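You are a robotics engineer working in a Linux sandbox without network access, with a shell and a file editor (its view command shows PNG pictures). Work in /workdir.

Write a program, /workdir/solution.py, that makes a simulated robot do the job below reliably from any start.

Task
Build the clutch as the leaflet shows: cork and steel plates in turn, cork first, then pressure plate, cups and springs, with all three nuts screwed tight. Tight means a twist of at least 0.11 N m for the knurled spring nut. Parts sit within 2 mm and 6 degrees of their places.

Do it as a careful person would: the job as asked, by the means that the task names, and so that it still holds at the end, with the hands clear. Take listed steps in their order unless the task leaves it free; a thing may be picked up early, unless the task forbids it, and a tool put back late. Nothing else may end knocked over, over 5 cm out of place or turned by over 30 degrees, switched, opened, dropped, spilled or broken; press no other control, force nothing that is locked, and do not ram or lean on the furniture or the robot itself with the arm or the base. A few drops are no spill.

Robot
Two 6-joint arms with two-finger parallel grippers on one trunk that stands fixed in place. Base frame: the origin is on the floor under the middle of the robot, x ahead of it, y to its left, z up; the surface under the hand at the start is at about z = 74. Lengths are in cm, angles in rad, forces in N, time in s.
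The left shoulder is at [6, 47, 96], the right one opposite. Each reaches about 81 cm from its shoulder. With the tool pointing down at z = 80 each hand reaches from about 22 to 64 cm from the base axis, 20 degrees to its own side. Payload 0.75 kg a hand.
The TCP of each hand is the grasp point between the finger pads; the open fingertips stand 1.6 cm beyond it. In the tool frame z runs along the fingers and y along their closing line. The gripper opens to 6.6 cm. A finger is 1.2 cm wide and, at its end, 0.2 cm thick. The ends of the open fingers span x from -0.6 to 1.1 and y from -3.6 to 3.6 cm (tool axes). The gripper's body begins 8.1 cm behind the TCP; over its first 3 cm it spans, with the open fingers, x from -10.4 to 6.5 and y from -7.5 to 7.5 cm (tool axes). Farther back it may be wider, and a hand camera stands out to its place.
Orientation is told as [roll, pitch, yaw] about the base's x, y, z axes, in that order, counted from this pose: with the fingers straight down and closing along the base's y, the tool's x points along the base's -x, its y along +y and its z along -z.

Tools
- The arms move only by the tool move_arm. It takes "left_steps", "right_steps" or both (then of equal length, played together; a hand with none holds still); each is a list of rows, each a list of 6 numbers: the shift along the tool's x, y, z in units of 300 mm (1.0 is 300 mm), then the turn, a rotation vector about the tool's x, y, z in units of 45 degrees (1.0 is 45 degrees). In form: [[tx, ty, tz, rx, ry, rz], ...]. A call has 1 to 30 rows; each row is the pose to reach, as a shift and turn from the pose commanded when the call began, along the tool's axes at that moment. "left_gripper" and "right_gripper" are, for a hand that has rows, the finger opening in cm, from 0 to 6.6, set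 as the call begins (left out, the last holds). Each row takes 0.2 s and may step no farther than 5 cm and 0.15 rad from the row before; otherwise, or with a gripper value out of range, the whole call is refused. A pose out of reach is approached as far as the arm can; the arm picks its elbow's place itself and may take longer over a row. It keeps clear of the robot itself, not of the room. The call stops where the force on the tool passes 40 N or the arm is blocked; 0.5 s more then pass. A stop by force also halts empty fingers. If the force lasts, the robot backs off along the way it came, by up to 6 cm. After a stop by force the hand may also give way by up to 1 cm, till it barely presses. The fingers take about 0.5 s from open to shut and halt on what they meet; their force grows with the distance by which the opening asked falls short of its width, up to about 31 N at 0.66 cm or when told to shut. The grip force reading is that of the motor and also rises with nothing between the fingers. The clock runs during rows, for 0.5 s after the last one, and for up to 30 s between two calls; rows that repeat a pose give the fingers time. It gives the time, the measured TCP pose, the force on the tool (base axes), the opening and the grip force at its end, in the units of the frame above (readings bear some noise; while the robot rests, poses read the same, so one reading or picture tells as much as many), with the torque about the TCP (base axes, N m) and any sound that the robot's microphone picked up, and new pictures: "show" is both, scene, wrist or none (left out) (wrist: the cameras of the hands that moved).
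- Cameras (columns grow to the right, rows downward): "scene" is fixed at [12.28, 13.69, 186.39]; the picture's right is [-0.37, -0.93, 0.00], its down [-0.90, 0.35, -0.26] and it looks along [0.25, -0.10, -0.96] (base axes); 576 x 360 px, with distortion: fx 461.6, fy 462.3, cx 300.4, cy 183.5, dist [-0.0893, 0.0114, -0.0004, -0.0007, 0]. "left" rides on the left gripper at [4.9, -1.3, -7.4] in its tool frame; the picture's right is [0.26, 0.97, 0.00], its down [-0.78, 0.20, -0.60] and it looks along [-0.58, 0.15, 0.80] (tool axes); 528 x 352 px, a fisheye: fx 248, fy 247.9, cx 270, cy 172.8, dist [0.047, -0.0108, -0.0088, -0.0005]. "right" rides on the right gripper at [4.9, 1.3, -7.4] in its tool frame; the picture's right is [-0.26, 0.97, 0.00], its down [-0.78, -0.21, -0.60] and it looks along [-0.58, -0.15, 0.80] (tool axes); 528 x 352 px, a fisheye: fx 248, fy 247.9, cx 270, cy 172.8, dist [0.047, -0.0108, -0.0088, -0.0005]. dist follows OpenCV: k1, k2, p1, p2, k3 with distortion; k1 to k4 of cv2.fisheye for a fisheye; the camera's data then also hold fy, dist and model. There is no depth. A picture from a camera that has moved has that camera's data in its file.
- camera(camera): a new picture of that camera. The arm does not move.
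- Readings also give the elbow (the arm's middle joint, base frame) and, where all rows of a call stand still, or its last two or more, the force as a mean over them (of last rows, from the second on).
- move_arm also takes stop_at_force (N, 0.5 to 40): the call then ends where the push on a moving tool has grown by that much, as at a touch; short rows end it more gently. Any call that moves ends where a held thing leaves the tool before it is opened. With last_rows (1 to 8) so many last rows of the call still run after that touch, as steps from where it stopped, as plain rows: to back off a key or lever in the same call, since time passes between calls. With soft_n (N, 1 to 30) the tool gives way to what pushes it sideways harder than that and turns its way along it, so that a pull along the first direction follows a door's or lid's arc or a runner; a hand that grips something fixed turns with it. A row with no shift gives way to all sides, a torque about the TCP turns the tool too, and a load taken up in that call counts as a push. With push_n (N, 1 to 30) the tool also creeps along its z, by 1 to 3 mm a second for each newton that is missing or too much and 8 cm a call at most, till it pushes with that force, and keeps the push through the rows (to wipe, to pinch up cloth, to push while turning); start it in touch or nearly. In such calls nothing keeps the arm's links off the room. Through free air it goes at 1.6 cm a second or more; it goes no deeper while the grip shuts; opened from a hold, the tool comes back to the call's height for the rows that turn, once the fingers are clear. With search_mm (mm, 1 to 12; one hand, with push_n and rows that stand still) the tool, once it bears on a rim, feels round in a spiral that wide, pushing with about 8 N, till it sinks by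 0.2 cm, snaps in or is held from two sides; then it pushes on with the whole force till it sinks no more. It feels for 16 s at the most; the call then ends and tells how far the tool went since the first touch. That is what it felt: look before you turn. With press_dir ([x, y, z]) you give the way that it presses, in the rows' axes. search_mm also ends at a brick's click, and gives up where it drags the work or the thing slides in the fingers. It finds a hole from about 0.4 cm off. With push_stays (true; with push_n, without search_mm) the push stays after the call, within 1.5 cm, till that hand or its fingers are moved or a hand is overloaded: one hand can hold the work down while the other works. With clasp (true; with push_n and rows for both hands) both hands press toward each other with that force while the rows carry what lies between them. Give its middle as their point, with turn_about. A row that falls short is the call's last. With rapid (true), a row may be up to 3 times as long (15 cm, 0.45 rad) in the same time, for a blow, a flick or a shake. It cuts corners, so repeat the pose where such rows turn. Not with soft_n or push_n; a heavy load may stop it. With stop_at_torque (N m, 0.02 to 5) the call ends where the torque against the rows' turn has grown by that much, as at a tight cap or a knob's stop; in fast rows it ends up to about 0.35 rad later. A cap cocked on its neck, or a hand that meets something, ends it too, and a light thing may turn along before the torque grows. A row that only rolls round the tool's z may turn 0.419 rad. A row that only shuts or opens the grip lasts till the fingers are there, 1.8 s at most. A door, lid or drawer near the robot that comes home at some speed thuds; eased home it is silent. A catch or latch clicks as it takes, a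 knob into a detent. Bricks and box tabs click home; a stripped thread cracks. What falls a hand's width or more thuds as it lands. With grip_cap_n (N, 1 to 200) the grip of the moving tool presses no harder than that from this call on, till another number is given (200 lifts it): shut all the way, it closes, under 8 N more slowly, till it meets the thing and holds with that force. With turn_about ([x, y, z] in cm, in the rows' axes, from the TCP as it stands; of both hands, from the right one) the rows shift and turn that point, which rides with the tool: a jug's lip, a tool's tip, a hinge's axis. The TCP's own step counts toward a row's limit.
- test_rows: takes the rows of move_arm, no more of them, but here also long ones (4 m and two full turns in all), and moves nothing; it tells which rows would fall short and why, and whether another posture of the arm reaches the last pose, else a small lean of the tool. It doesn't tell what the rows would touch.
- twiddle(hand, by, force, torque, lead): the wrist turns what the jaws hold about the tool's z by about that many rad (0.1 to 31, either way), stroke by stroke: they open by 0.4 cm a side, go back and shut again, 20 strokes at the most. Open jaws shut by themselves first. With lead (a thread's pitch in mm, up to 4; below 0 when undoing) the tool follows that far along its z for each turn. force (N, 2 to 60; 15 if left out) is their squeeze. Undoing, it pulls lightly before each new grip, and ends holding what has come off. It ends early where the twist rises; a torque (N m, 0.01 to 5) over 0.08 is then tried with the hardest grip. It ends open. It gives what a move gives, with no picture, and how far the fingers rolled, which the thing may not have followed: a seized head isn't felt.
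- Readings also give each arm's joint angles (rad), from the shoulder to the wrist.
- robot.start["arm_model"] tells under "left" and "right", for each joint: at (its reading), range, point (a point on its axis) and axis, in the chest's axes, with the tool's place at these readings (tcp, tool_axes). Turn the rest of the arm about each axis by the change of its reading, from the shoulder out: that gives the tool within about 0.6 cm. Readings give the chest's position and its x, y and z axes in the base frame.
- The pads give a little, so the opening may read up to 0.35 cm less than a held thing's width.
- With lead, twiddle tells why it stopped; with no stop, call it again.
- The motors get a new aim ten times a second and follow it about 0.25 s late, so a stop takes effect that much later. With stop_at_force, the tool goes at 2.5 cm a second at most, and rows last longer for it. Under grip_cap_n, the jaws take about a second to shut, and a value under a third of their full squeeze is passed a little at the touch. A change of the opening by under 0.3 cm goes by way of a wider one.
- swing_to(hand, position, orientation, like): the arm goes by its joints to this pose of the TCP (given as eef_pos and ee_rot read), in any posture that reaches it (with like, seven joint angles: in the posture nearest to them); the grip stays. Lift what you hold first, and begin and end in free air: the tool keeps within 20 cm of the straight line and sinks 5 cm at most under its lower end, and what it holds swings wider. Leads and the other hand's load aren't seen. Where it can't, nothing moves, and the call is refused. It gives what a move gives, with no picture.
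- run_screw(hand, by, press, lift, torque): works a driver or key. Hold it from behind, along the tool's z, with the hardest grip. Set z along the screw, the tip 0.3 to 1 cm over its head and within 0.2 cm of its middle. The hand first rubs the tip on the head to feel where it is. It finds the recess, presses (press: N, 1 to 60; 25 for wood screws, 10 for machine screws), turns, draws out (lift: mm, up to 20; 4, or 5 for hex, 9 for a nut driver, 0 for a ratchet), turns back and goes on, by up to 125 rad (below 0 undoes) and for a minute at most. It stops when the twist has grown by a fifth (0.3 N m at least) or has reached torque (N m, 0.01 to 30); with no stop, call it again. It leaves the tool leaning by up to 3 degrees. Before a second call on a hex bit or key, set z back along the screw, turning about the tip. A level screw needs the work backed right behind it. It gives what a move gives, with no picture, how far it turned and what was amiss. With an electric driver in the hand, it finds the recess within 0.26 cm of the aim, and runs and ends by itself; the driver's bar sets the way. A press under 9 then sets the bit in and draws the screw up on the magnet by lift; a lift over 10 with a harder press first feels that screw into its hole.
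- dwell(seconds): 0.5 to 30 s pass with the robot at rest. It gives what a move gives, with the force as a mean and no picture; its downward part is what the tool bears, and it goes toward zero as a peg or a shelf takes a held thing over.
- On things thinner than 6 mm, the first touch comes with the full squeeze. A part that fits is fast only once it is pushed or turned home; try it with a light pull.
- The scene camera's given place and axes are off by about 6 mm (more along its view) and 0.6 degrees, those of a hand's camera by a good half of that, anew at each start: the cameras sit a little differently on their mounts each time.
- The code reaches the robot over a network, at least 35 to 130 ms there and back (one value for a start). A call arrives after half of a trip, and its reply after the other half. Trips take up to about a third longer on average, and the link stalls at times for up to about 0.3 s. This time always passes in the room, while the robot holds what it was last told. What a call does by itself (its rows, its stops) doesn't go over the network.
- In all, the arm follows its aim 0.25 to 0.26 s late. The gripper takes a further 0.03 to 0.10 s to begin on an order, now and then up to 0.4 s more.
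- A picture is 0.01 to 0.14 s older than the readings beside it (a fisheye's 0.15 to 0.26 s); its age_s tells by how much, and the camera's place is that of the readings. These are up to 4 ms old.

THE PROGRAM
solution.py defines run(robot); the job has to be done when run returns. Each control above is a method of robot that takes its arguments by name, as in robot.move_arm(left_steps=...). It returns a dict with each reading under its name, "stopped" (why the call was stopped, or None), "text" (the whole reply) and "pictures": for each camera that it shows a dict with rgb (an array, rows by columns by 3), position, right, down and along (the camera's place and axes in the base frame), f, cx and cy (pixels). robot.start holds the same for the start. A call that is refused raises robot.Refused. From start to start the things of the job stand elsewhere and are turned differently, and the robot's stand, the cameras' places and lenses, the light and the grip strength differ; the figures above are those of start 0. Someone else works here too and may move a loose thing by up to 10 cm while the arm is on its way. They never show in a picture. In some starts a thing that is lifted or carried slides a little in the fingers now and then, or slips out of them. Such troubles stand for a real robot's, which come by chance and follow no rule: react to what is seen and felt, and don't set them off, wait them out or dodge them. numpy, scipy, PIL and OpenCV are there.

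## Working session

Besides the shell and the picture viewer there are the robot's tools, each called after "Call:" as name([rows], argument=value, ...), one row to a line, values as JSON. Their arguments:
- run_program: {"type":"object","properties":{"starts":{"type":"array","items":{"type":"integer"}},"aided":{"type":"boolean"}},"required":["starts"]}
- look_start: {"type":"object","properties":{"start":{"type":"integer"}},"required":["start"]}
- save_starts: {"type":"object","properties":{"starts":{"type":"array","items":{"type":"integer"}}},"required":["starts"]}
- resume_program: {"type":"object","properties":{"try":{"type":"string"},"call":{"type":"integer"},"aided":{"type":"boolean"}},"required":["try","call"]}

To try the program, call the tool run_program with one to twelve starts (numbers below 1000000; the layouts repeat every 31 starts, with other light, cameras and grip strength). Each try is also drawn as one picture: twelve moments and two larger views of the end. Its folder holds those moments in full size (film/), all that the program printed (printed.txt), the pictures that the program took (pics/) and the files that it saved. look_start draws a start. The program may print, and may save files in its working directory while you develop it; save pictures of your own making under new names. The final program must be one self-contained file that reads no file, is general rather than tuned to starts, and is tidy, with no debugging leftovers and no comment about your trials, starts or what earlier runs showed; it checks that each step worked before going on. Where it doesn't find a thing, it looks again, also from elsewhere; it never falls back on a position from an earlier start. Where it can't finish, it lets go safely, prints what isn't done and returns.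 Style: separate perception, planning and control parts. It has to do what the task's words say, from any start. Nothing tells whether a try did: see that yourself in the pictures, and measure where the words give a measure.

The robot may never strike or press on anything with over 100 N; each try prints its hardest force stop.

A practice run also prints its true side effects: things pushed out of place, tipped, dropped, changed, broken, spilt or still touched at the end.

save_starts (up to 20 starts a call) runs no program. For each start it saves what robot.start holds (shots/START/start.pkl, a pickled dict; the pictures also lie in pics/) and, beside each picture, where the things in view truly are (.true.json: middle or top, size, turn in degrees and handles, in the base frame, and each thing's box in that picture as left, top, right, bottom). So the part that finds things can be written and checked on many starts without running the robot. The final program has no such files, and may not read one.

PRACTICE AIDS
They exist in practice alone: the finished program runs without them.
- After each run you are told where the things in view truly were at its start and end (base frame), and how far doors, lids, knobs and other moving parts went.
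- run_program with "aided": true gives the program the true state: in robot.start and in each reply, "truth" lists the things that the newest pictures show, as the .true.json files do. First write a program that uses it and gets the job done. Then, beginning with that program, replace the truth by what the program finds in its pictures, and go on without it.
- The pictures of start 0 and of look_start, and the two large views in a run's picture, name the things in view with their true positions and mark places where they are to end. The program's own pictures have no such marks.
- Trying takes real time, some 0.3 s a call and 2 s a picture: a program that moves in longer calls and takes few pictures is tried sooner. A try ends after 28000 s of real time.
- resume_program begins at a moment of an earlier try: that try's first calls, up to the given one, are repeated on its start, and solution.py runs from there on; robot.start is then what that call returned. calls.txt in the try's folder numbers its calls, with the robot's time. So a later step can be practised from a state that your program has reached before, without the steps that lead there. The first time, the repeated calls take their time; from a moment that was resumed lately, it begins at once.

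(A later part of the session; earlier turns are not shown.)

Call:
run_program(starts=[403,404,405,406,407,408,409,410,411,412,413,414])

```text
start 403: the program ran to its end; ended at 1501 s after 818 calls; force stops 0; side effects: none; picture: runs/035_start403/film.png
truly, at the start (base frame, cm): clutch basket middle [50.5, 8.6, 78.3], turned -88.0 degrees; cork plate middle [37.5, 33.9, 76.5], turned -83.0 degrees; steel plate middle [36.6, -14.3, 76.4], turned -108.0 degrees; cork plate middle [51.1, 33.4, 76.5], turned -71.0 degrees; steel plate middle [35.7, -28.1, 76.4], turned -91.0 degrees; cork plate middle [38.1, 47.7, 76.5], turned -98.0 degrees; steel plate middle [49.3, -29.0, 76.4], turned -114.0 degrees; cork plate middle [51.6, 47.2, 76.5], turned -77.0 degrees; pressure plate middle [46.4, -23.3, 77.0], turned 92.0 degrees; spring cup middle [27.1, 26.3, 75.0], turned 178.0 degrees; clutch spring middle [32.2, 20.6, 75.5], turned 82.0 degrees; spring cup middle [32.1, 2.7, 75.0], turned 176.0 degrees; clutch spring middle [57.9, 20.2, 75.5], turned 98.0 degrees; spring cup middle [29.3, 14.8, 75.0], turned -107.0 degrees; clutch spring middle [34.7, 6.2, 75.5], turned -152.0 degrees; knurled spring nut middle [45.9, -0.8, 74.7], turned 176.0 degrees
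truly, at the end (base frame, cm): clutch basket middle [50.2, 9.0, 78.3], turned -87.0 degrees; cork plate middle [50.2, 9.0, 78.8], turned -147.0 degrees; cork plate middle [50.2, 9.0, 79.8], turned -147.0 degrees; cork plate middle [50.2, 9.0, 78.3], turned -147.0 degrees; cork plate middle [50.2, 9.0, 79.3], turned 153.0 degrees; pressure plate middle [50.2, 9.0, 80.8], turned 154.0 degrees; spring cup middle [49.0, 10.7, 79.6], turned -166.0 degrees; clutch spring middle [49.0, 10.7, 80.2], turned 79.0 degrees; spring cup middle [52.2, 9.1, 79.6], turned -152.0 degrees; clutch spring middle [49.2, 7.1, 80.2], turned 80.0 degrees; spring cup middle [49.2, 7.1, 79.6], turned -122.0 degrees; clutch spring middle [52.2, 9.1, 80.2], turned -137.0 degrees; knurled spring nut middle [49.2, 7.1, 82.5], turned 117.0 degrees; knurled spring nut middle [49.0, 10.8, 82.5], turned -138.0 degrees; knurled spring nut middle [52.3, 9.1, 82.5], turned 23.0 degrees; clutch parts board middle [44.4, 37.5, 75.1], turned -92.0 degrees
Setback: the nut is not where it was
Setback: the nut is not where it was
The clutch is built, and all three nuts are tight.

start 404: the program ran to its end; ended at 1290 s after 750 calls; force stops 0; side effects: none; picture: runs/035_start404/film.png
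truly, at the start (base frame, cm): clutch basket middle [51.7, 13.0, 78.3], turned -89.0 degrees; cork plate middle [41.7, 37.7, 76.5], turned -81.0 degrees; steel plate middle [43.2, -13.9, 76.4], turned -111.0 degrees; cork plate middle [55.3, 37.7, 76.5], turned -69.0 degrees; steel plate middle [41.5, -27.6, 76.4], turned -92.0 degrees; cork plate middle [41.7, 51.5, 76.5], turned -96.0 degrees; steel plate middle [55.0, -29.2, 76.4], turned -117.0 degrees; cork plate middle [55.3, 51.5, 76.5], turned -75.0 degrees; pressure plate middle [48.2, -15.5, 77.2], turned -14.0 degrees; spring cup middle [35.4, 26.9, 76.4], turned 178.0 degrees; clutch spring middle [32.7, 13.6, 75.5], turned -71.0 degrees; spring cup middle [46.3, 60.3, 75.0], turned -17.0 degrees; clutch spring middle [47.4, 23.9, 75.5], turned -171.0 degrees; spring cup middle [39.9, 6.7, 75.0], turned 128.0 degrees; clutch spring middle [45.4, -1.7, 76.9], turned 174.0 degrees; knurled spring nut middle [30.6, -16.7, 74.8], turned 22.0 degrees
truly, at the end (base frame, cm): clutch basket middle [51.3, 13.2, 78.3], turned -89.0 degrees; cork plate middle [51.3, 13.2, 78.8], turned -149.0 degrees; cork plate middle [51.3, 13.2, 79.3], turned -29.0 degrees; cork plate middle [51.3, 13.2, 78.3], turned -149.0 degrees; cork plate middle [51.3, 13.2, 79.8], turned -149.0 degrees; pressure plate middle [51.3, 13.2, 80.8], turned -89.0 degrees; spring cup middle [50.2, 15.1, 79.6], turned 162.0 degrees; clutch spring middle [50.2, 15.1, 80.2], turned -66.0 degrees; spring cup middle [53.4, 13.3, 79.6], turned -63.0 degrees; clutch spring middle [53.3, 13.3, 80.2], turned -176.0 degrees; spring cup middle [50.2, 11.4, 79.6], turned -159.0 degrees; clutch spring middle [50.2, 11.5, 80.2], turned 171.0 degrees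; knurled spring nut middle [50.3, 11.4, 82.5], turned 47.0 degrees; knurled spring nut middle [50.2, 15.1, 82.5], turned -163.0 degrees; knurled spring nut middle [53.4, 13.3, 82.5], turned 107.0 degrees; clutch parts board middle [48.5, 41.5, 75.1], turned -90.0 degrees
The clutch is built, and all three nuts are tight.

start 405: the program ran to its end; ended at 1327 s after 736 calls; force stops 0; side effects: none; picture: runs/035_start405/film.png
truly, at the start (base frame, cm): clutch basket middle [42.3, 9.1, 78.3], turned 81.0 degrees; cork plate middle [38.9, 35.5, 76.5], turned -80.0 degrees; steel plate middle [37.9, -16.8, 76.4], turned -104.0 degrees; cork plate middle [52.5, 35.6, 76.5], turned -68.0 degrees; steel plate middle [37.9, -30.6, 76.4], turned -85.0 degrees; cork plate middle [38.8, 49.3, 76.5], turned -95.0 degrees; steel plate middle [51.5, -30.5, 76.7], turned -110.0 degrees; cork plate middle [52.4, 49.4, 76.5], turned -74.0 degrees; pressure plate middle [52.8, -25.4, 76.9], turned 12.0 degrees; spring cup middle [57.3, 14.4, 75.0], turned 119.0 degrees; clutch spring middle [25.5, 36.2, 75.5], turned 72.0 degrees; spring cup middle [26.6, 5.2, 75.0], turned -141.0 degrees; clutch spring middle [33.6, 23.2, 76.9], turned -112.0 degrees; spring cup middle [27.3, 21.9, 75.0], turned -6.0 degrees; clutch spring middle [35.3, -4.3, 76.9], turned -100.0 degrees; knurled spring nut middle [27.8, -11.1, 74.8], turned -113.0 degrees
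truly, at the end (base frame, cm): clutch basket middle [42.1, 9.4, 78.3], turned 81.0 degrees; cork plate middle [42.1, 9.3, 79.8], turned -99.0 degrees; pressure plate middle [42.1, 9.4, 80.8], turned 81.0 degrees; spring cup middle [43.4, 11.1, 79.6], turned 65.0 degrees; clutch spring middle [42.9, 7.5, 80.2], turned 45.0 degrees; spring cup middle [40.0, 9.8, 79.6], turned -121.0 degrees; clutch spring middle [40.0, 9.8, 80.2], turned -124.0 degrees; spring cup middle [42.8, 7.5, 79.6], turned -16.0 degrees; clutch spring middle [43.4, 11.0, 80.2], turned -95.0 degrees; knurled spring nut middle [42.9, 7.4, 82.5], turned -81.0 degrees; knurled spring nut middle [43.4, 11.0, 82.5], turned 154.0 degrees; knurled spring nut middle [40.0, 9.7, 82.5], turned 167.0 degrees; clutch parts board middle [45.7, 39.3, 75.1], turned -89.0 degrees; folded blue t-shirt middle [45.9, -68.4, 76.9], turned -89.0 degrees; folded blue t-shirt middle [47.6, -67.9, 74.9], turned -91.0 degrees; clutch fittings board middle [44.6, -20.6, 75.1], turned -90.0 degrees
Setback: the nut is not where it was
Setback: the nut is not where it was
The clutch is built, and all three nuts are tight.

start 406: the program ran to its end; ended at 1645 s after 962 calls; force stops 0; side effects: none; picture: runs/035_start406/film.png
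truly, at the start (base frame, cm): clutch basket middle [52.0, 3.0, 78.3], turned -89.0 degrees; cork plate middle [44.0, 27.4, 76.5], turned -83.0 degrees; steel plate middle [40.9, -20.5, 76.4], turned -102.0 degrees; cork plate middle [57.6, 27.1, 76.5], turned -71.0 degrees; steel plate middle [41.4, -34.2, 76.4], turned -84.0 degrees; cork plate middle [44.3, 41.2, 76.5], turned -98.0 degrees; steel plate middle [55.0, -33.8, 76.4], turned -108.0 degrees; cork plate middle [57.9, 40.9, 76.5], turned -77.0 degrees; pressure plate middle [42.5, -34.6, 77.3], turned 159.0 degrees; spring cup middle [31.9, 19.8, 75.0], turned -35.0 degrees; clutch spring middle [37.2, -1.8, 75.5], turned -55.0 degrees; spring cup middle [32.8, 4.9, 75.0], turned 32.0 degrees; clutch spring middle [31.0, 8.9, 75.5], turned -93.0 degrees; spring cup middle [38.9, 17.7, 76.4], turned -161.0 degrees; clutch spring middle [31.0, -12.6, 75.5], turned 42.0 degrees; knurled spring nut middle [32.3, -1.9, 74.8], turned 28.0 degrees
truly, at the end (base frame, cm): clutch basket middle [51.7, 3.3, 78.3], turned -90.0 degrees; cork plate middle [51.7, 3.2, 78.8], turned -150.0 degrees; cork plate middle [51.7, 3.2, 79.8], turned -30.0 degrees; cork plate middle [51.7, 3.2, 79.3], turned -150.0 degrees; cork plate middle [51.7, 3.2, 78.3], turned -150.0 degrees; pressure plate middle [51.6, 3.3, 80.8], turned 151.0 degrees; spring cup middle [50.6, 1.5, 79.6], turned -171.0 degrees; clutch spring middle [53.8, 3.2, 80.2], turned -46.0 degrees; spring cup middle [53.7, 3.3, 79.6], turned 29.0 degrees; clutch spring middle [50.5, 5.1, 80.2], turned -85.0 degrees; spring cup middle [50.6, 5.1, 79.6], turned -163.0 degrees; clutch spring middle [50.7, 1.5, 80.2], turned 51.0 degrees; knurled spring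 nut middle [50.6, 5.1, 82.5], turned 26.0 degrees; knurled spring nut middle [53.8, 3.3, 82.5], turned -114.0 degrees; knurled spring nut middle [50.6, 1.5, 82.5], turned -73.0 degrees; clutch parts board middle [50.9, 31.0, 75.1], turned -92.0 degrees
The clutch is built, and all three nuts are tight.

start 407: the program ran to its end; ended at 1217 s after 701 calls; force stops 0; side effects: none; picture: runs/035_start407/film.png
truly, at the start (base frame, cm): clutch basket middle [47.0, 24.1, 78.3], turned 108.0 degrees; cork plate middle [40.5, 51.0, 76.5], turned -74.0 degrees; steel plate middle [38.3, -2.6, 76.4], turned -103.0 degrees; cork plate middle [54.0, 52.7, 76.5], turned -62.0 degrees; steel plate middle [38.4, -16.4, 76.4], turned -86.0 degrees; cork plate middle [38.8, 64.7, 76.5], turned -89.0 degrees; steel plate middle [52.0, -16.2, 76.7], turned -109.0 degrees; cork plate middle [52.3, 66.4, 76.5], turned -68.0 degrees; pressure plate middle [49.7, -10.5, 76.8], turned 157.0 degrees; spring cup middle [31.6, 28.0, 75.0], turned 72.0 degrees; clutch spring middle [49.6, 41.0, 76.9], turned 32.0 degrees; clutch spring middle [64.1, 29.0, 75.5], turned -151.0 degrees; spring cup middle [67.0, 53.0, 75.0], turned -99.0 degrees; clutch spring middle [58.0, 16.0, 75.5], turned -119.0 degrees; knurled spring nut middle [31.3, 22.8, 74.8], turned 160.0 degrees; knurled spring nut middle [50.0, 6.9, 76.2], turned -20.0 degrees
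truly, at the end (base frame, cm): clutch basket middle [46.8, 24.2, 78.3], turned 108.0 degrees; cork plate middle [46.8, 24.2, 79.8], turned -72.0 degrees; pressure plate middle [46.8, 24.2, 80.8], turned -132.0 degrees; spring cup middle [44.8, 23.5, 79.6], turned 87.0 degrees; clutch spring middle [44.8, 23.5, 80.2], turned 10.0 degrees; spring cup middle [47.2, 26.3, 79.6], turned 33.0 degrees; clutch spring middle [47.2, 26.3, 80.2], turned -167.0 degrees; spring cup middle [48.4, 22.8, 79.6], turned -128.0 degrees; clutch spring middle [48.4, 22.8, 80.2], turned -94.0 degrees; knurled spring nut middle [44.8, 23.6, 82.5], turned 174.0 degrees; knurled spring nut middle [47.2, 26.3, 82.5], turned -5.0 degrees; knurled spring nut middle [48.4, 22.8, 82.5], turned 46.0 degrees; folded blue t-shirt middle [50.9, -53.4, 76.9], turned -89.0 degrees; clutch parts board middle [46.8, 55.6, 75.1], turned -83.0 degrees; folded blue t-shirt middle [52.6, -52.9, 74.9], turned -91.0 degrees
Setback: the pressure plate slipped out
The clutch is built, and all three nuts are tight.

start 408: the program ran to its end; ended at 1335 s after 763 calls; force stops 0; side effects: none; picture: runs/035_start408/film.png
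truly, at the start (base frame, cm): clutch basket middle [44.9, 9.3, 78.3], turned -172.0 degrees; cork plate middle [38.4, 32.7, 76.5], turned -81.0 degrees; steel plate middle [36.7, -14.7, 76.4], turned -104.0 degrees; cork plate middle [52.0, 32.7, 76.5], turned -69.0 degrees; steel plate middle [36.7, -28.5, 76.4], turned -87.0 degrees; cork plate middle [38.4, 46.5, 76.5], turned -96.0 degrees; steel plate middle [50.3, -28.5, 76.4], turned -110.0 degrees; cork plate middle [52.0, 46.5, 76.5], turned -75.0 degrees; pressure plate middle [47.7, -11.0, 76.9], turned -6.0 degrees; spring cup middle [47.0, 17.9, 74.9], turned 5.0 degrees; clutch spring middle [25.8, 37.4, 75.5], turned -37.0 degrees; spring cup middle [43.0, 56.4, 75.0], turned 10.0 degrees; clutch spring middle [28.1, 12.7, 75.5], turned -65.0 degrees; spring cup middle [27.5, 2.5, 75.0], turned -52.0 degrees; clutch spring middle [60.6, -16.5, 75.5], turned -146.0 degrees; knurled spring nut middle [57.1, 10.0, 74.8], turned 148.0 degrees
truly, at the end (base frame, cm): clutch basket middle [44.5, 9.8, 78.3], turned -172.0 degrees; cork plate middle [44.6, 9.8, 79.3], turned 8.0 degrees; cork plate middle [44.6, 9.8, 78.3], turned -112.0 degrees; cork plate middle [44.6, 9.8, 79.8], turned -112.0 degrees; pressure plate middle [44.5, 9.9, 80.8], turned -51.0 degrees; spring cup middle [42.5, 10.6, 79.6], turned -50.0 degrees; clutch spring middle [46.1, 11.1, 80.2], turned -53.0 degrees; spring cup middle [44.9, 7.8, 79.6], turned -60.0 degrees; clutch spring middle [44.9, 7.7, 80.2], turned -47.0 degrees; spring cup middle [46.2, 11.2, 79.6], turned 5.0 degrees; clutch spring middle [42.5, 10.6, 80.2], turned -117.0 degrees; knurled spring nut middle [42.6, 10.6, 82.5], turned 149.0 degrees; knurled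 spring nut middle [44.8, 7.7, 82.5], turned -98.0 degrees; knurled spring nut middle [46.2, 11.1, 82.5], turned -149.0 degrees; clutch parts board middle [45.2, 36.5, 75.1], turned -90.0 degrees; folded blue t-shirt middle [45.9, -68.4, 76.9], turned -89.0 degrees
Setback: the fingers missed the spring cup
The clutch is built, and all three nuts are tight.

start 409: the program ran to its end; ended at 1318 s after 736 calls; force stops 0; side effects: none; picture: runs/035_start409/film.png
truly, at the start (base frame, cm): clutch basket middle [46.5, 19.0, 78.3], turned -90.0 degrees; cork plate middle [37.2, 47.2, 76.5], turned -87.0 degrees; steel plate middle [36.9, -6.0, 76.4], turned -103.0 degrees; cork plate middle [50.7, 45.8, 76.5], turned -75.0 degrees; steel plate middle [37.2, -19.8, 76.4], turned -84.0 degrees; cork plate middle [38.6, 60.9, 76.5], turned -102.0 degrees; steel plate middle [50.8, -19.6, 76.4], turned -109.0 degrees; cork plate middle [52.2, 59.5, 76.5], turned -81.0 degrees; pressure plate middle [39.8, -7.9, 77.3], turned -94.0 degrees; spring cup middle [56.8, 17.3, 75.0], turned -115.0 degrees; clutch spring middle [34.1, 34.9, 76.9], turned 123.0 degrees; spring cup middle [31.8, 13.0, 75.0], turned -118.0 degrees; clutch spring middle [52.1, 31.2, 74.6], turned -6.0 degrees; spring cup middle [35.0, 24.2, 75.0], turned -152.0 degrees; clutch spring middle [27.5, 1.8, 75.5], turned 117.0 degrees; knurled spring nut middle [57.2, 26.8, 74.8], turned -168.0 degrees
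truly, at the end (base frame, cm): clutch basket middle [46.4, 19.1, 78.3], turned -90.0 degrees; cork plate middle [46.4, 19.0, 79.8], turned -150.0 degrees; pressure plate middle [46.4, 19.1, 80.8], turned 30.0 degrees; spring cup middle [45.3, 17.2, 79.6], turned 78.0 degrees; clutch spring middle [45.3, 20.9, 80.2], turned 107.0 degrees; spring cup middle [48.4, 19.1, 79.6], turned -106.0 degrees; clutch spring middle [45.3, 17.3, 80.2], turned 43.0 degrees; spring cup middle [45.3, 20.9, 79.6], turned -154.0 degrees; clutch spring middle [48.5, 19.1, 80.2], turned 143.0 degrees; knurled spring nut middle [48.5, 19.1, 82.5], turned -157.0 degrees; knurled spring nut middle [45.4, 17.3, 82.5], turned -9.0 degrees; knurled spring nut middle [45.4, 20.9, 82.5], turned -29.0 degrees; folded blue t-shirt middle [45.9, -58.4, 76.9], turned -89.0 degrees; clutch parts board middle [44.3, 50.3, 75.1], turned -96.0 degrees; folded blue t-shirt middle [47.6, -57.9, 74.9], turned -91.0 degrees
The clutch is built, and all three nuts are tight.

start 410: the program ran to its end; ended at 1517 s after 797 calls; force stops 0; side effects: none; picture: runs/035_start410/film.png
truly, at the start (base frame, cm): clutch basket middle [52.8, 13.7, 78.3], turned 27.0 degrees; cork plate middle [51.7, 37.7, 76.5], turned -81.0 degrees; steel plate middle [51.7, -9.7, 76.4], turned -104.0 degrees; cork plate middle [65.3, 37.7, 76.5], turned -69.0 degrees; steel plate middle [51.7, -23.5, 76.4], turned -87.0 degrees; cork plate middle [51.7, 51.5, 76.5], turned -96.0 degrees; steel plate middle [65.3, -23.5, 76.4], turned -110.0 degrees; cork plate middle [65.3, 51.5, 76.5], turned -75.0 degrees; pressure plate middle [59.4, -14.1, 77.0], turned 107.0 degrees; spring cup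 middle [42.6, 40.9, 75.0], turned 68.0 degrees; clutch spring middle [70.7, 23.6, 75.5], turned -68.0 degrees; spring cup middle [66.0, 9.4, 75.0], turned 15.0 degrees; clutch spring middle [58.5, 25.9, 76.9], turned 177.0 degrees; spring cup middle [67.3, 23.8, 75.0], turned -161.0 degrees; clutch spring middle [69.2, -8.7, 76.9], turned -91.0 degrees; knurled spring nut middle [43.4, -1.1, 74.7], turned 92.0 degrees
truly, at the end (base frame, cm): clutch basket middle [48.7, 14.2, 78.3], turned 32.0 degrees; cork plate middle [48.7, 14.1, 79.8], turned -28.0 degrees; pressure plate middle [48.6, 14.1, 80.8], turned 32.0 degrees; spring cup middle [47.5, 15.9, 79.6], turned 55.0 degrees; clutch spring middle [47.7, 12.2, 80.2], turned -101.0 degrees; spring cup middle [50.7, 14.2, 79.6], turned -63.0 degrees; clutch spring middle [47.5, 16.0, 80.2], turned 158.0 degrees; spring cup middle [47.7, 12.3, 79.6], turned -129.0 degrees; clutch spring middle [50.7, 14.2, 80.2], turned -109.0 degrees; knurled spring nut middle [47.7, 12.3, 82.5], turned -95.0 degrees; knurled spring nut middle [47.5, 15.9, 82.5], turned -103.0 degrees; knurled spring nut middle [50.7, 14.2, 82.5], turned -54.0 degrees; clutch parts board middle [58.5, 41.5, 75.1], turned -90.0 degrees; folded blue t-shirt middle [60.9, -63.4, 76.9], turned -89.0 degrees; folded blue t-shirt middle [62.6, -62.9, 74.9], turned -91.0 degrees
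Setback: the pressure plate is not where it was
The clutch is built, and all three nuts are tight.

start 411: the program ran to its end; ended at 1490 s after 875 calls; force stops 1, the hardest at 40 N; side effects: none; picture: runs/035_start411/film.png
truly, at the start (base frame, cm): clutch basket middle [52.8, 3.3, 78.3], turned -93.0 degrees; cork plate middle [42.5, 29.1, 76.5], turned -83.0 degrees; steel plate middle [40.8, -24.4, 76.4], turned -101.0 degrees; cork plate middle [56.1, 28.6, 76.5], turned -71.0 degrees; steel plate middle [41.6, -38.2, 76.4], turned -84.0 degrees; cork plate middle [43.1, 42.9, 76.5], turned -98.0 degrees; steel plate middle [55.2, -37.4, 76.4], turned -107.0 degrees; cork plate middle [56.7, 42.3, 76.5], turned -77.0 degrees; pressure plate middle [51.0, -27.3, 77.0], turned -146.0 degrees; spring cup middle [37.9, 11.6, 75.0], turned 147.0 degrees; clutch spring middle [46.7, 16.9, 76.9], turned 14.0 degrees; spring cup middle [31.9, 15.9, 75.0], turned 65.0 degrees; clutch spring middle [30.3, 29.0, 75.5], turned -152.0 degrees; spring cup middle [38.9, -2.3, 75.0], turned -88.0 degrees; clutch spring middle [42.1, 9.2, 75.5], turned 89.0 degrees; knurled spring nut middle [30.3, -9.3, 74.8], turned 27.0 degrees
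truly, at the end (base frame, cm): clutch basket middle [52.2, 3.6, 78.3], turned -94.0 degrees; cork plate middle [52.2, 3.6, 78.3], turned -154.0 degrees; cork plate middle [52.2, 3.6, 79.3], turned -154.0 degrees; cork plate middle [52.2, 3.6, 78.8], turned 86.0 degrees; cork plate middle [52.2, 3.6, 79.8], turned -154.0 degrees; pressure plate middle [52.1, 3.6, 80.8], turned 145.0 degrees; spring cup middle [51.3, 5.5, 79.6], turned 169.0 degrees; clutch spring middle [51.3, 5.5, 80.2], turned -19.0 degrees; spring cup middle [51.0, 1.9, 79.6], turned 45.0 degrees; clutch spring middle [50.9, 2.0, 80.2], turned -104.0 degrees; spring cup middle [54.2, 3.5, 79.6], turned -78.0 degrees; clutch spring middle [54.2, 3.5, 80.2], turned 109.0 degrees; knurled spring nut middle [54.3, 3.5, 82.5], turned 38.0 degrees; knurled spring nut middle [51.3, 5.5, 82.5], turned -158.0 degrees; knurled spring nut middle [51.0, 1.9, 82.5], turned -117.0 degrees; clutch parts board middle [49.5, 32.6, 75.1], turned -92.0 degrees
Setback: a part slipped out of the fingers
Setback: a part slipped out of the fingers
Setback: the pressure plate is not where it was
The clutch is built, and all three nuts are tight.

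start 412: the program ran to its end; ended at 1480 s after 827 calls; force stops 0; side effects: none; picture: runs/035_start412/film.png
truly, at the start (base frame, cm): clutch basket middle [51.2, 24.5, 78.3], turned -91.0 degrees; cork plate middle [43.7, 49.2, 76.5], turned -79.0 degrees; steel plate middle [39.0, -1.1, 76.4], turned -101.0 degrees; cork plate middle [57.3, 49.6, 76.5], turned -67.0 degrees; steel plate middle [39.8, -14.8, 76.4], turned -82.0 degrees; cork plate middle [43.3, 63.0, 76.5], turned -94.0 degrees; steel plate middle [53.4, -14.1, 76.4], turned -107.0 degrees; cork plate middle [56.9, 63.4, 76.5], turned -73.0 degrees; pressure plate middle [44.4, -6.8, 77.2], turned 169.0 degrees; spring cup middle [38.9, 32.4, 75.0], turned 25.0 degrees; clutch spring middle [31.2, 53.2, 75.5], turned 113.0 degrees; spring cup middle [31.9, 57.0, 75.0], turned 77.0 degrees; clutch spring middle [61.0, 16.9, 75.5], turned 21.0 degrees; spring cup middle [31.3, 31.4, 75.0], turned 114.0 degrees; clutch spring middle [43.4, 13.7, 74.6], turned -177.0 degrees; knurled spring nut middle [39.3, 8.1, 76.2], turned 175.0 degrees
truly, at the end (base frame, cm): clutch basket middle [50.7, 24.9, 78.3], turned -90.0 degrees; cork plate middle [50.8, 24.9, 79.8], turned -150.0 degrees; pressure plate middle [50.8, 24.9, 80.8], turned -90.0 degrees; spring cup middle [49.7, 23.1, 79.6], turned -22.0 degrees; clutch spring middle [52.8, 24.9, 80.2], turned 64.0 degrees; spring cup middle [49.7, 26.7, 79.6], turned 30.0 degrees; clutch spring middle [49.7, 26.7, 80.2], turned 17.0 degrees; spring cup middle [52.8, 24.9, 79.6], turned 112.0 degrees; clutch spring middle [49.7, 23.1, 80.2], turned 89.0 degrees; knurled spring nut middle [52.8, 25.0, 82.5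], turned -165.0 degrees; knurled spring nut middle [49.7, 26.8, 82.5], turned 140.0 degrees; knurled spring nut middle [49.7, 23.1, 82.5], turned -142.0 degrees; folded blue t-shirt middle [50.9, -53.4, 76.9], turned -89.0 degrees; clutch parts board middle [50.4, 53.2, 75.1], turned -88.0 degrees; folded blue t-shirt middle [52.6, -52.9, 74.9], turned -91.0 degrees
The clutch is built, and all three nuts are tight.

start 413: the program ran to its end; ended at 1339 s after 746 calls; force stops 0; side effects: none; picture: runs/035_start413/film.png
truly, at the start (base frame, cm): clutch basket middle [47.6, -10.2, 78.3], turned -91.0 degrees; cork plate middle [36.9, 17.9, 76.5], turned -82.0 degrees; steel plate middle [36.7, -34.7, 76.4], turned -104.0 degrees; cork plate middle [50.5, 17.6, 76.5], turned -70.0 degrees; steel plate middle [36.7, -48.5, 76.4], turned -87.0 degrees; cork plate middle [37.2, 31.7, 76.5], turned -97.0 degrees; steel plate middle [50.3, -48.5, 76.4], turned -110.0 degrees; cork plate middle [50.8, 31.4, 76.5], turned -76.0 degrees; pressure plate middle [50.8, -38.1, 77.0], turned 33.0 degrees; spring cup middle [29.5, -3.7, 75.0], turned 155.0 degrees; clutch spring middle [28.2, -15.3, 75.5], turned 45.0 degrees; spring cup middle [25.8, 0.4, 75.0], turned -157.0 degrees; clutch spring middle [60.7, 17.5, 75.5], turned 87.0 degrees; spring cup middle [33.3, -2.7, 75.0], turned 98.0 degrees; clutch spring middle [39.0, -20.8, 75.5], turned 81.0 degrees; knurled spring nut middle [32.0, -17.5, 74.8], turned -25.0 degrees
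truly, at the end (base frame, cm): clutch basket middle [46.7, -10.8, 78.3], turned -89.0 degrees; cork plate middle [46.7, -10.8, 78.3], turned 151.0 degrees; cork plate middle [46.7, -10.8, 79.3], turned -89.0 degrees; cork plate middle [46.7, -10.8, 78.8], turned -149.0 degrees; cork plate middle [46.7, -10.8, 79.8], turned 151.0 degrees; pressure plate middle [46.6, -10.9, 80.8], turned 149.0 degrees; spring cup middle [45.6, -12.7, 79.6], turned 139.0 degrees; clutch spring middle [48.8, -10.8, 80.2], turned 35.0 degrees; spring cup middle [45.6, -9.0, 79.6], turned -143.0 degrees; clutch spring middle [45.6, -12.7, 80.2], turned 85.0 degrees; spring cup middle [48.7, -10.9, 79.6], turned 66.0 degrees; clutch spring middle [45.6, -9.0, 80.2], turned 77.0 degrees; knurled spring nut middle [48.8, -10.8, 82.5], turned -33.0 degrees; knurled spring nut middle [45.6, -12.7, 82.5], turned -119.0 degrees; knurled spring nut middle [45.6, -9.0, 82.5], turned -151.0 degrees; clutch fittings board middle [43.5, -38.5, 75.1], turned -90.0 degrees
Setback: the cork plate is not where it was
The clutch is built, and all three nuts are tight.

start 414: the program ran to its end; ended at 1269 s after 720 calls; force stops 0; side effects: none; picture: runs/035_start414/film.png
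truly, at the start (base frame, cm): clutch basket middle [46.8, 19.3, 78.3], turned -89.0 degrees; cork plate middle [38.1, 42.3, 76.5], turned -83.0 degrees; steel plate middle [36.5, -7.6, 76.4], turned -99.0 degrees; cork plate middle [51.7, 41.8, 76.5], turned -71.0 degrees; steel plate middle [37.6, -21.4, 76.4], turned -81.0 degrees; cork plate middle [38.5, 56.1, 76.5], turned -98.0 degrees; steel plate middle [51.2, -20.3, 76.4], turned -105.0 degrees; cork plate middle [52.1, 55.6, 76.5], turned -77.0 degrees; pressure plate middle [36.1, -8.2, 77.3], turned -129.0 degrees; spring cup middle [57.9, 31.3, 76.4], turned -151.0 degrees; clutch spring middle [28.6, 31.2, 75.5], turned -101.0 degrees; spring cup middle [35.0, 12.4, 75.0], turned 104.0 degrees; clutch spring middle [58.5, 16.6, 75.5], turned -128.0 degrees; spring cup middle [62.1, 43.9, 75.0], turned 12.0 degrees; clutch spring middle [31.5, 17.5, 75.5], turned -71.0 degrees; knurled spring nut middle [29.2, 24.5, 74.8], turned 99.0 degrees
truly, at the end (base frame, cm): clutch basket middle [46.4, 19.5, 78.3], turned -90.0 degrees; cork plate middle [46.5, 19.5, 79.8], turned 150.0 degrees; pressure plate middle [46.4, 19.5, 80.8], turned -90.0 degrees; spring cup middle [45.4, 17.7, 79.6], turned 147.0 degrees; clutch spring middle [45.4, 21.3, 80.2], turned -105.0 degrees; spring cup middle [48.5, 19.5, 79.6], turned 117.0 degrees; clutch spring middle [45.4, 17.7, 80.2], turned -133.0 degrees; spring cup middle [45.4, 21.3, 79.6], turned -21.0 degrees; clutch spring middle [48.5, 19.5, 80.2], turned -60.0 degrees; knurled spring nut middle [48.5, 19.5, 82.5], turned 109.0 degrees; knurled spring nut middle [45.4, 21.3, 82.5], turned 59.0 degrees; knurled spring nut middle [45.4, 17.6, 82.5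], turned -62.0 degrees; folded blue t-shirt middle [45.9, -58.4, 76.9], turned -89.0 degrees; clutch parts board middle [45.0, 45.9, 75.1], turned -92.0 degrees; folded blue t-shirt middle [47.6, -57.9, 74.9], turned -91.0 degrees
The clutch is built, and all three nuts are tight.
```

```bash
cd /workdir && cp solution.py dev/solution_035.py && rm -rf dev/src_035 && cp -r src dev/src_035 && ls runs/035_start411 runs/035_start411/film && grep -n -i "stop" runs/035_start411/calls.txt | head -20
```

```text
runs/035_start411:
calls.txt
film
film.png
pics
printed.txt
solution.py

runs/035_start411/film:
00_0s.png
01_49s.png
02_92s.png
03_155s.png
04_249s.png
05_353s.png
06_537s.png
07_700s.png
08_862s.png
09_1062s.png
10_1242s.png
11_1490s.png
```

View /workdir/runs/035_start411/film.png

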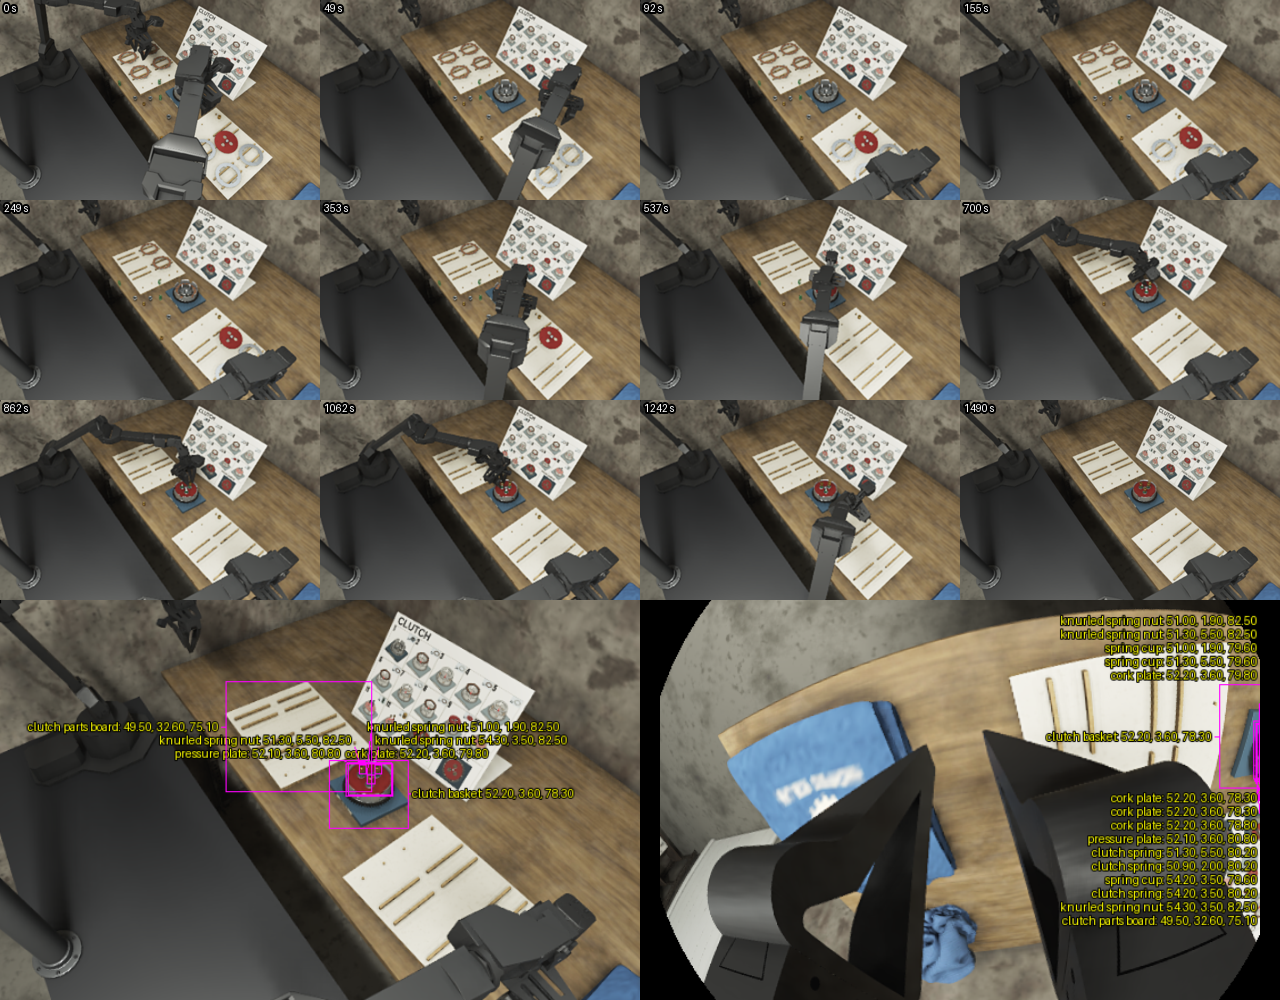

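```bash
cd /workdir && head -5 runs/035_start411/calls.txt; wc runs/035_start411/calls.txt; awk '{ $1=""; $2=""; $3=""; print }' runs/035_start411/calls.txt | sed 's/[0-9.-]\+/N/g' | sort | uniq -c | sort -rn | head -20; ls runs/035_start411/pics | head; ls runs/035_start411/pics | wc -l
```

```text
1 3.3 s move_arm
2 5.5 s move_arm
3 8.1 s move_arm
4 10.5 s move_arm
5 12.4 s move_arm
  875  3500 18518 runs/035_start411/calls.txt
    875    move_arm
000_left.json
000_left.png
000_right.json
000_right.png
000_scene.json
000_scene.png
002_left.json
002_left.png
004_left.json
004_left.png
476
```

```bash
cd /workdir && cat src/o_nut.py; cat dev/n3.py
```

```text
# --------------------------------------------------------------------------
# Control: screwing a nut on
# --------------------------------------------------------------------------

class NutRunner:
    """Starts a nut on its stud, runs it down by long rolls of the wrist and pulls it tight."""

    OPEN, LIFT = 2.6, 1.3
    TIGHT, PULL, AFTER_PULL = 0.112, 0.9, 0.4
    FREE_TURNS, TIGHT_TURNS, MOST_TURNS = 5.9, 7.2, 10

    def __init__(self, fitter):
        self.fitter, self.worker, self.scene, self.planner = fitter, fitter.worker, fitter.scene, fitter.planner
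        self.turns = 0.0

    def catch(self, seat):
        """Stirs the held nut onto its stud and turns it; the thread has caught if the nut cannot be lifted then."""
        arm, foot = self.worker.arm, self.worker.load.foot()
        tool = self.fitter.over_seat(seat, Basket.stud_top - 0.3)
        arm.descend(tool, foot)
        note('nut down', arm.miss(tool, foot))
        self.fitter.feel_in(tool)
        arm.swivel(Planner.FIRST_TURN, foot, 0.5)
        arm.heed_block()
        beside, tool = arm.miss(tool, foot)[2] > 0.75, arm.tool()
        note('nut turned', arm.miss(self.fitter.over_seat(seat, Basket.stud_top), foot), arm.torque)
        arm.glide(raised(tool, self.LIFT), 0.4, rest=1)
        note('nut lifted', arm.miss(tool, foot))
        if arm.miss(tool, foot)[2] < -0.5 * self.LIFT:
            return False
        arm.heed_block()
        arm.glide(tool)
        return not beside

    def start(self, seat):
        """Gets the held nut onto the thread of its stud."""
        fitter, self.turns = self.fitter, 0.0
        seat = fitter.bring(seat)
        for count in range(5):
            if count:
                fitter.back_off(seat, fitter.OVER_STUDS)
            if self.catch(seat):
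                return fitter.leave(3.0)
        self.scene.basket_lost = True
        raise Setback("the nut's thread did not catch")

    def take_hold(self, seat, sweep, angle):
        """Shuts the fingers on the nut, with the wrist rolled by an angle from the middle of its stroke."""
        worker, arm = self.worker, self.worker.arm

        def goal():
            return rolled(self.planner.nut_grip(arm.hand, seat, sweep), NUT_PINCH, angle)

        if np.linalg.norm(arm.miss(goal(), NUT_PINCH)[:3]) > 1.2:
            worker.go(raised(goal(), 3.0), gap=self.OPEN, **SEE)
        else:
            arm.grip(self.OPEN)
            arm.roll(arm.joints_for(goal())[5] - arm.joints[5], NUT_PINCH, show="wrist")
        note('  back', arm.miss(goal(), NUT_PINCH), true_near(Nut, self.scene.basket.pose @ seat.pose), true_near(Basket, self.scene.basket.pose))
        nut = Thing(seat.shape, self.scene.basket.pose @ seat.pose)
        if not self.scene.refit_basket(worker.picture(), [nut]) and arm.miss(goal(), NUT_PINCH)[2] < -1.2:
            self.scene.basket_lost = True
            raise Setback("the basket is not where it was")
        tool = goal()
        if arm.miss(tool, NUT_PINCH)[2] < -2:
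            arm.glide(raised(tool, 1.8), 1.0)
            arm.settle(tool, NUT_PINCH, 0.15, 2)
        elif arm.tool()[:3, 2] @ tool[:3, 2] < np.cos(2.5 * DEG):
            arm.glide(tool, 1.0)
        for _ in range(2):
            if abs(arm.miss(tool, NUT_PINCH)[2]) > 0.25:
                arm.edge(tool, NUT_PINCH, 0.5)
        arm.settle(tool, NUT_PINCH, 0.12, 2)
        arm.grip(0)
        note('  hold', arm.miss(tool, NUT_PINCH), 'gap', arm.gap, 'lean %.0f' % (180 - lean_of(tool) / DEG))
        if not 1.1 < arm.gap < 1.95:
            raise Setback("the fingers missed the nut on its stud")

    def spin(self, seat, most):
        """One long stroke of the wrist alone; gives its angle."""
        arm = self.worker.arm
        half = min(self.planner.nut_stroke(arm.hand, seat), most / 2)
        self.take_hold(seat, 0.0, -half)
        before = arm.joints[5]
        with suppress(Slip):
            arm.roll(2 * half, NUT_PINCH)
        note('spin %.2f of %.2f' % (arm.joints[5] - before, 2 * half), arm.reply['stopped'], arm.torque, arm.gap)
        return arm.joints[5] - before

    def pull(self, seat):
        """One short stroke truly about the stud, on till the pads slip; tells whether the twist was enough."""
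        arm = self.worker.arm
        self.take_hold(seat, -(self.PULL + self.AFTER_PULL) / 2, 0.0)
        tight = False
        with suppress(Slip):
            arm.swivel(self.PULL, NUT_PINCH, stop_at_torque=self.TIGHT)
            tight = bool(arm.reply["stopped"]) or arm.torque[2] > self.TIGHT
            note('pull', bool(arm.reply['stopped']), arm.torque, arm.gap)
            arm.swivel(self.AFTER_PULL, NUT_PINCH)
            tight = tight or arm.torque[2] > self.TIGHT
            note('after', arm.torque, arm.gap)
        return tight

    def enough_turns(self):
        return self.TIGHT_TURNS + np.interp(self.worker.arm.squeeze, (20, 30), (1.6, 0))

    def tighten(self, seat):
        """Turns a started nut till it was felt to be tight three times; tells whether it was.

        Each stroke in which the pads slip still takes the nut a little farther, so a weak grip gets more of them.
        """
        worker, tight = self.worker, 0
        worker.use(self.planner.nut_hand(seat))
        try:
            while self.turns < self.FREE_TURNS - 0.1:
                self.turns += self.spin(seat, 2 * np.pi * (self.FREE_TURNS - self.turns)) / (2 * np.pi)
                note('turns %.2f' % self.turns)
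            while self.turns < (self.enough_turns() if tight >= 3 else self.MOST_TURNS):
                tight = tight + 1 if self.pull(seat) else max(tight - 0.5, 0)
                self.turns += (self.PULL + self.AFTER_PULL) / (2 * np.pi)
                note('turns %.2f' % self.turns, tight)
        finally:
            worker.arm.grip(self.OPEN)
            worker.rise()
        note('NUT DONE', true_near(Nut, self.scene.basket.pose @ seat.pose), true_near(Basket, self.scene.basket.pose))
        return tight >= 3


import pickle,sys,glob,numpy as np
for p in sys.argv[1:]:
    f=open(p+'/log.pkl','rb');n=0;seq={};ff=[];by=0
    while True:
        try: name,kw,r=pickle.load(f)
        except Exception: break
        if isinstance(r,dict):
            for h in('left','right'):
                if 1.2<r[h+'_finger_gap']<1.5 and r[h+'_finger_force']>10: ff.append(r[h+'_finger_force'])
            T=r.get('truth') or [];B=[t for t in T if t['name']=='clutch basket']
            for t in T:
                if B and 'nut' in t['name'] and 82<t['centre'][2]<83.2:
                    d=np.array(t['centre'][:2])-B[0]['centre'][:2]
                    key=int(round((np.degrees(np.arctan2(d[1],d[0]))-B[0]['yaw']-90)/120))%3
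                    seq.setdefault(key,[]).append((n,t['centre'][2],t['yaw']-B[0]['yaw']))
        n+=1
    for k,s in sorted(seq.items()):
        e=[int((s[0][2]-y+180)%360-180) for n,z,y in s if z<82.55];e=[x for i,x in enumerate(e) if i==0 or x!=e[i-1]]
        print(p[5:],k,'grip %.0f'%np.median(ff),'first',s[0],'abs last %d'%((s[-1][2]+180)%360-180),e[:30])
```

```bash
cd /workdir && cat > dev/ends.py <<'EOF'
import sys,glob,cv2,numpy as np,os
tiles=[]
for d in sys.argv[1:]:
    ps=sorted(glob.glob(d+'/pics/*.png'),key=lambda p:int(os.path.basename(p).split('_')[0]))
    im=cv2.imread(ps[-1]); im=im[20:340,100:420]
    f=cv2.imread(d+'/film.png')[600:1000,0:640]; f=cv2.resize(f,(512,320))[:,96:416]
    t=np.hstack([im,f]); cv2.putText(t,d[-3:],(5,20),0,0.7,(0,255,255),2); tiles.append(t)
while len(tiles)%3: tiles.append(tiles[0]*0)
cv2.imwrite('v/a.png',np.vstack([np.hstack(tiles[i:i+3]) for i in range(0,len(tiles),3)]))
EOF
python3 dev/ends.py runs/035_start*
```

```text
(no output)
```

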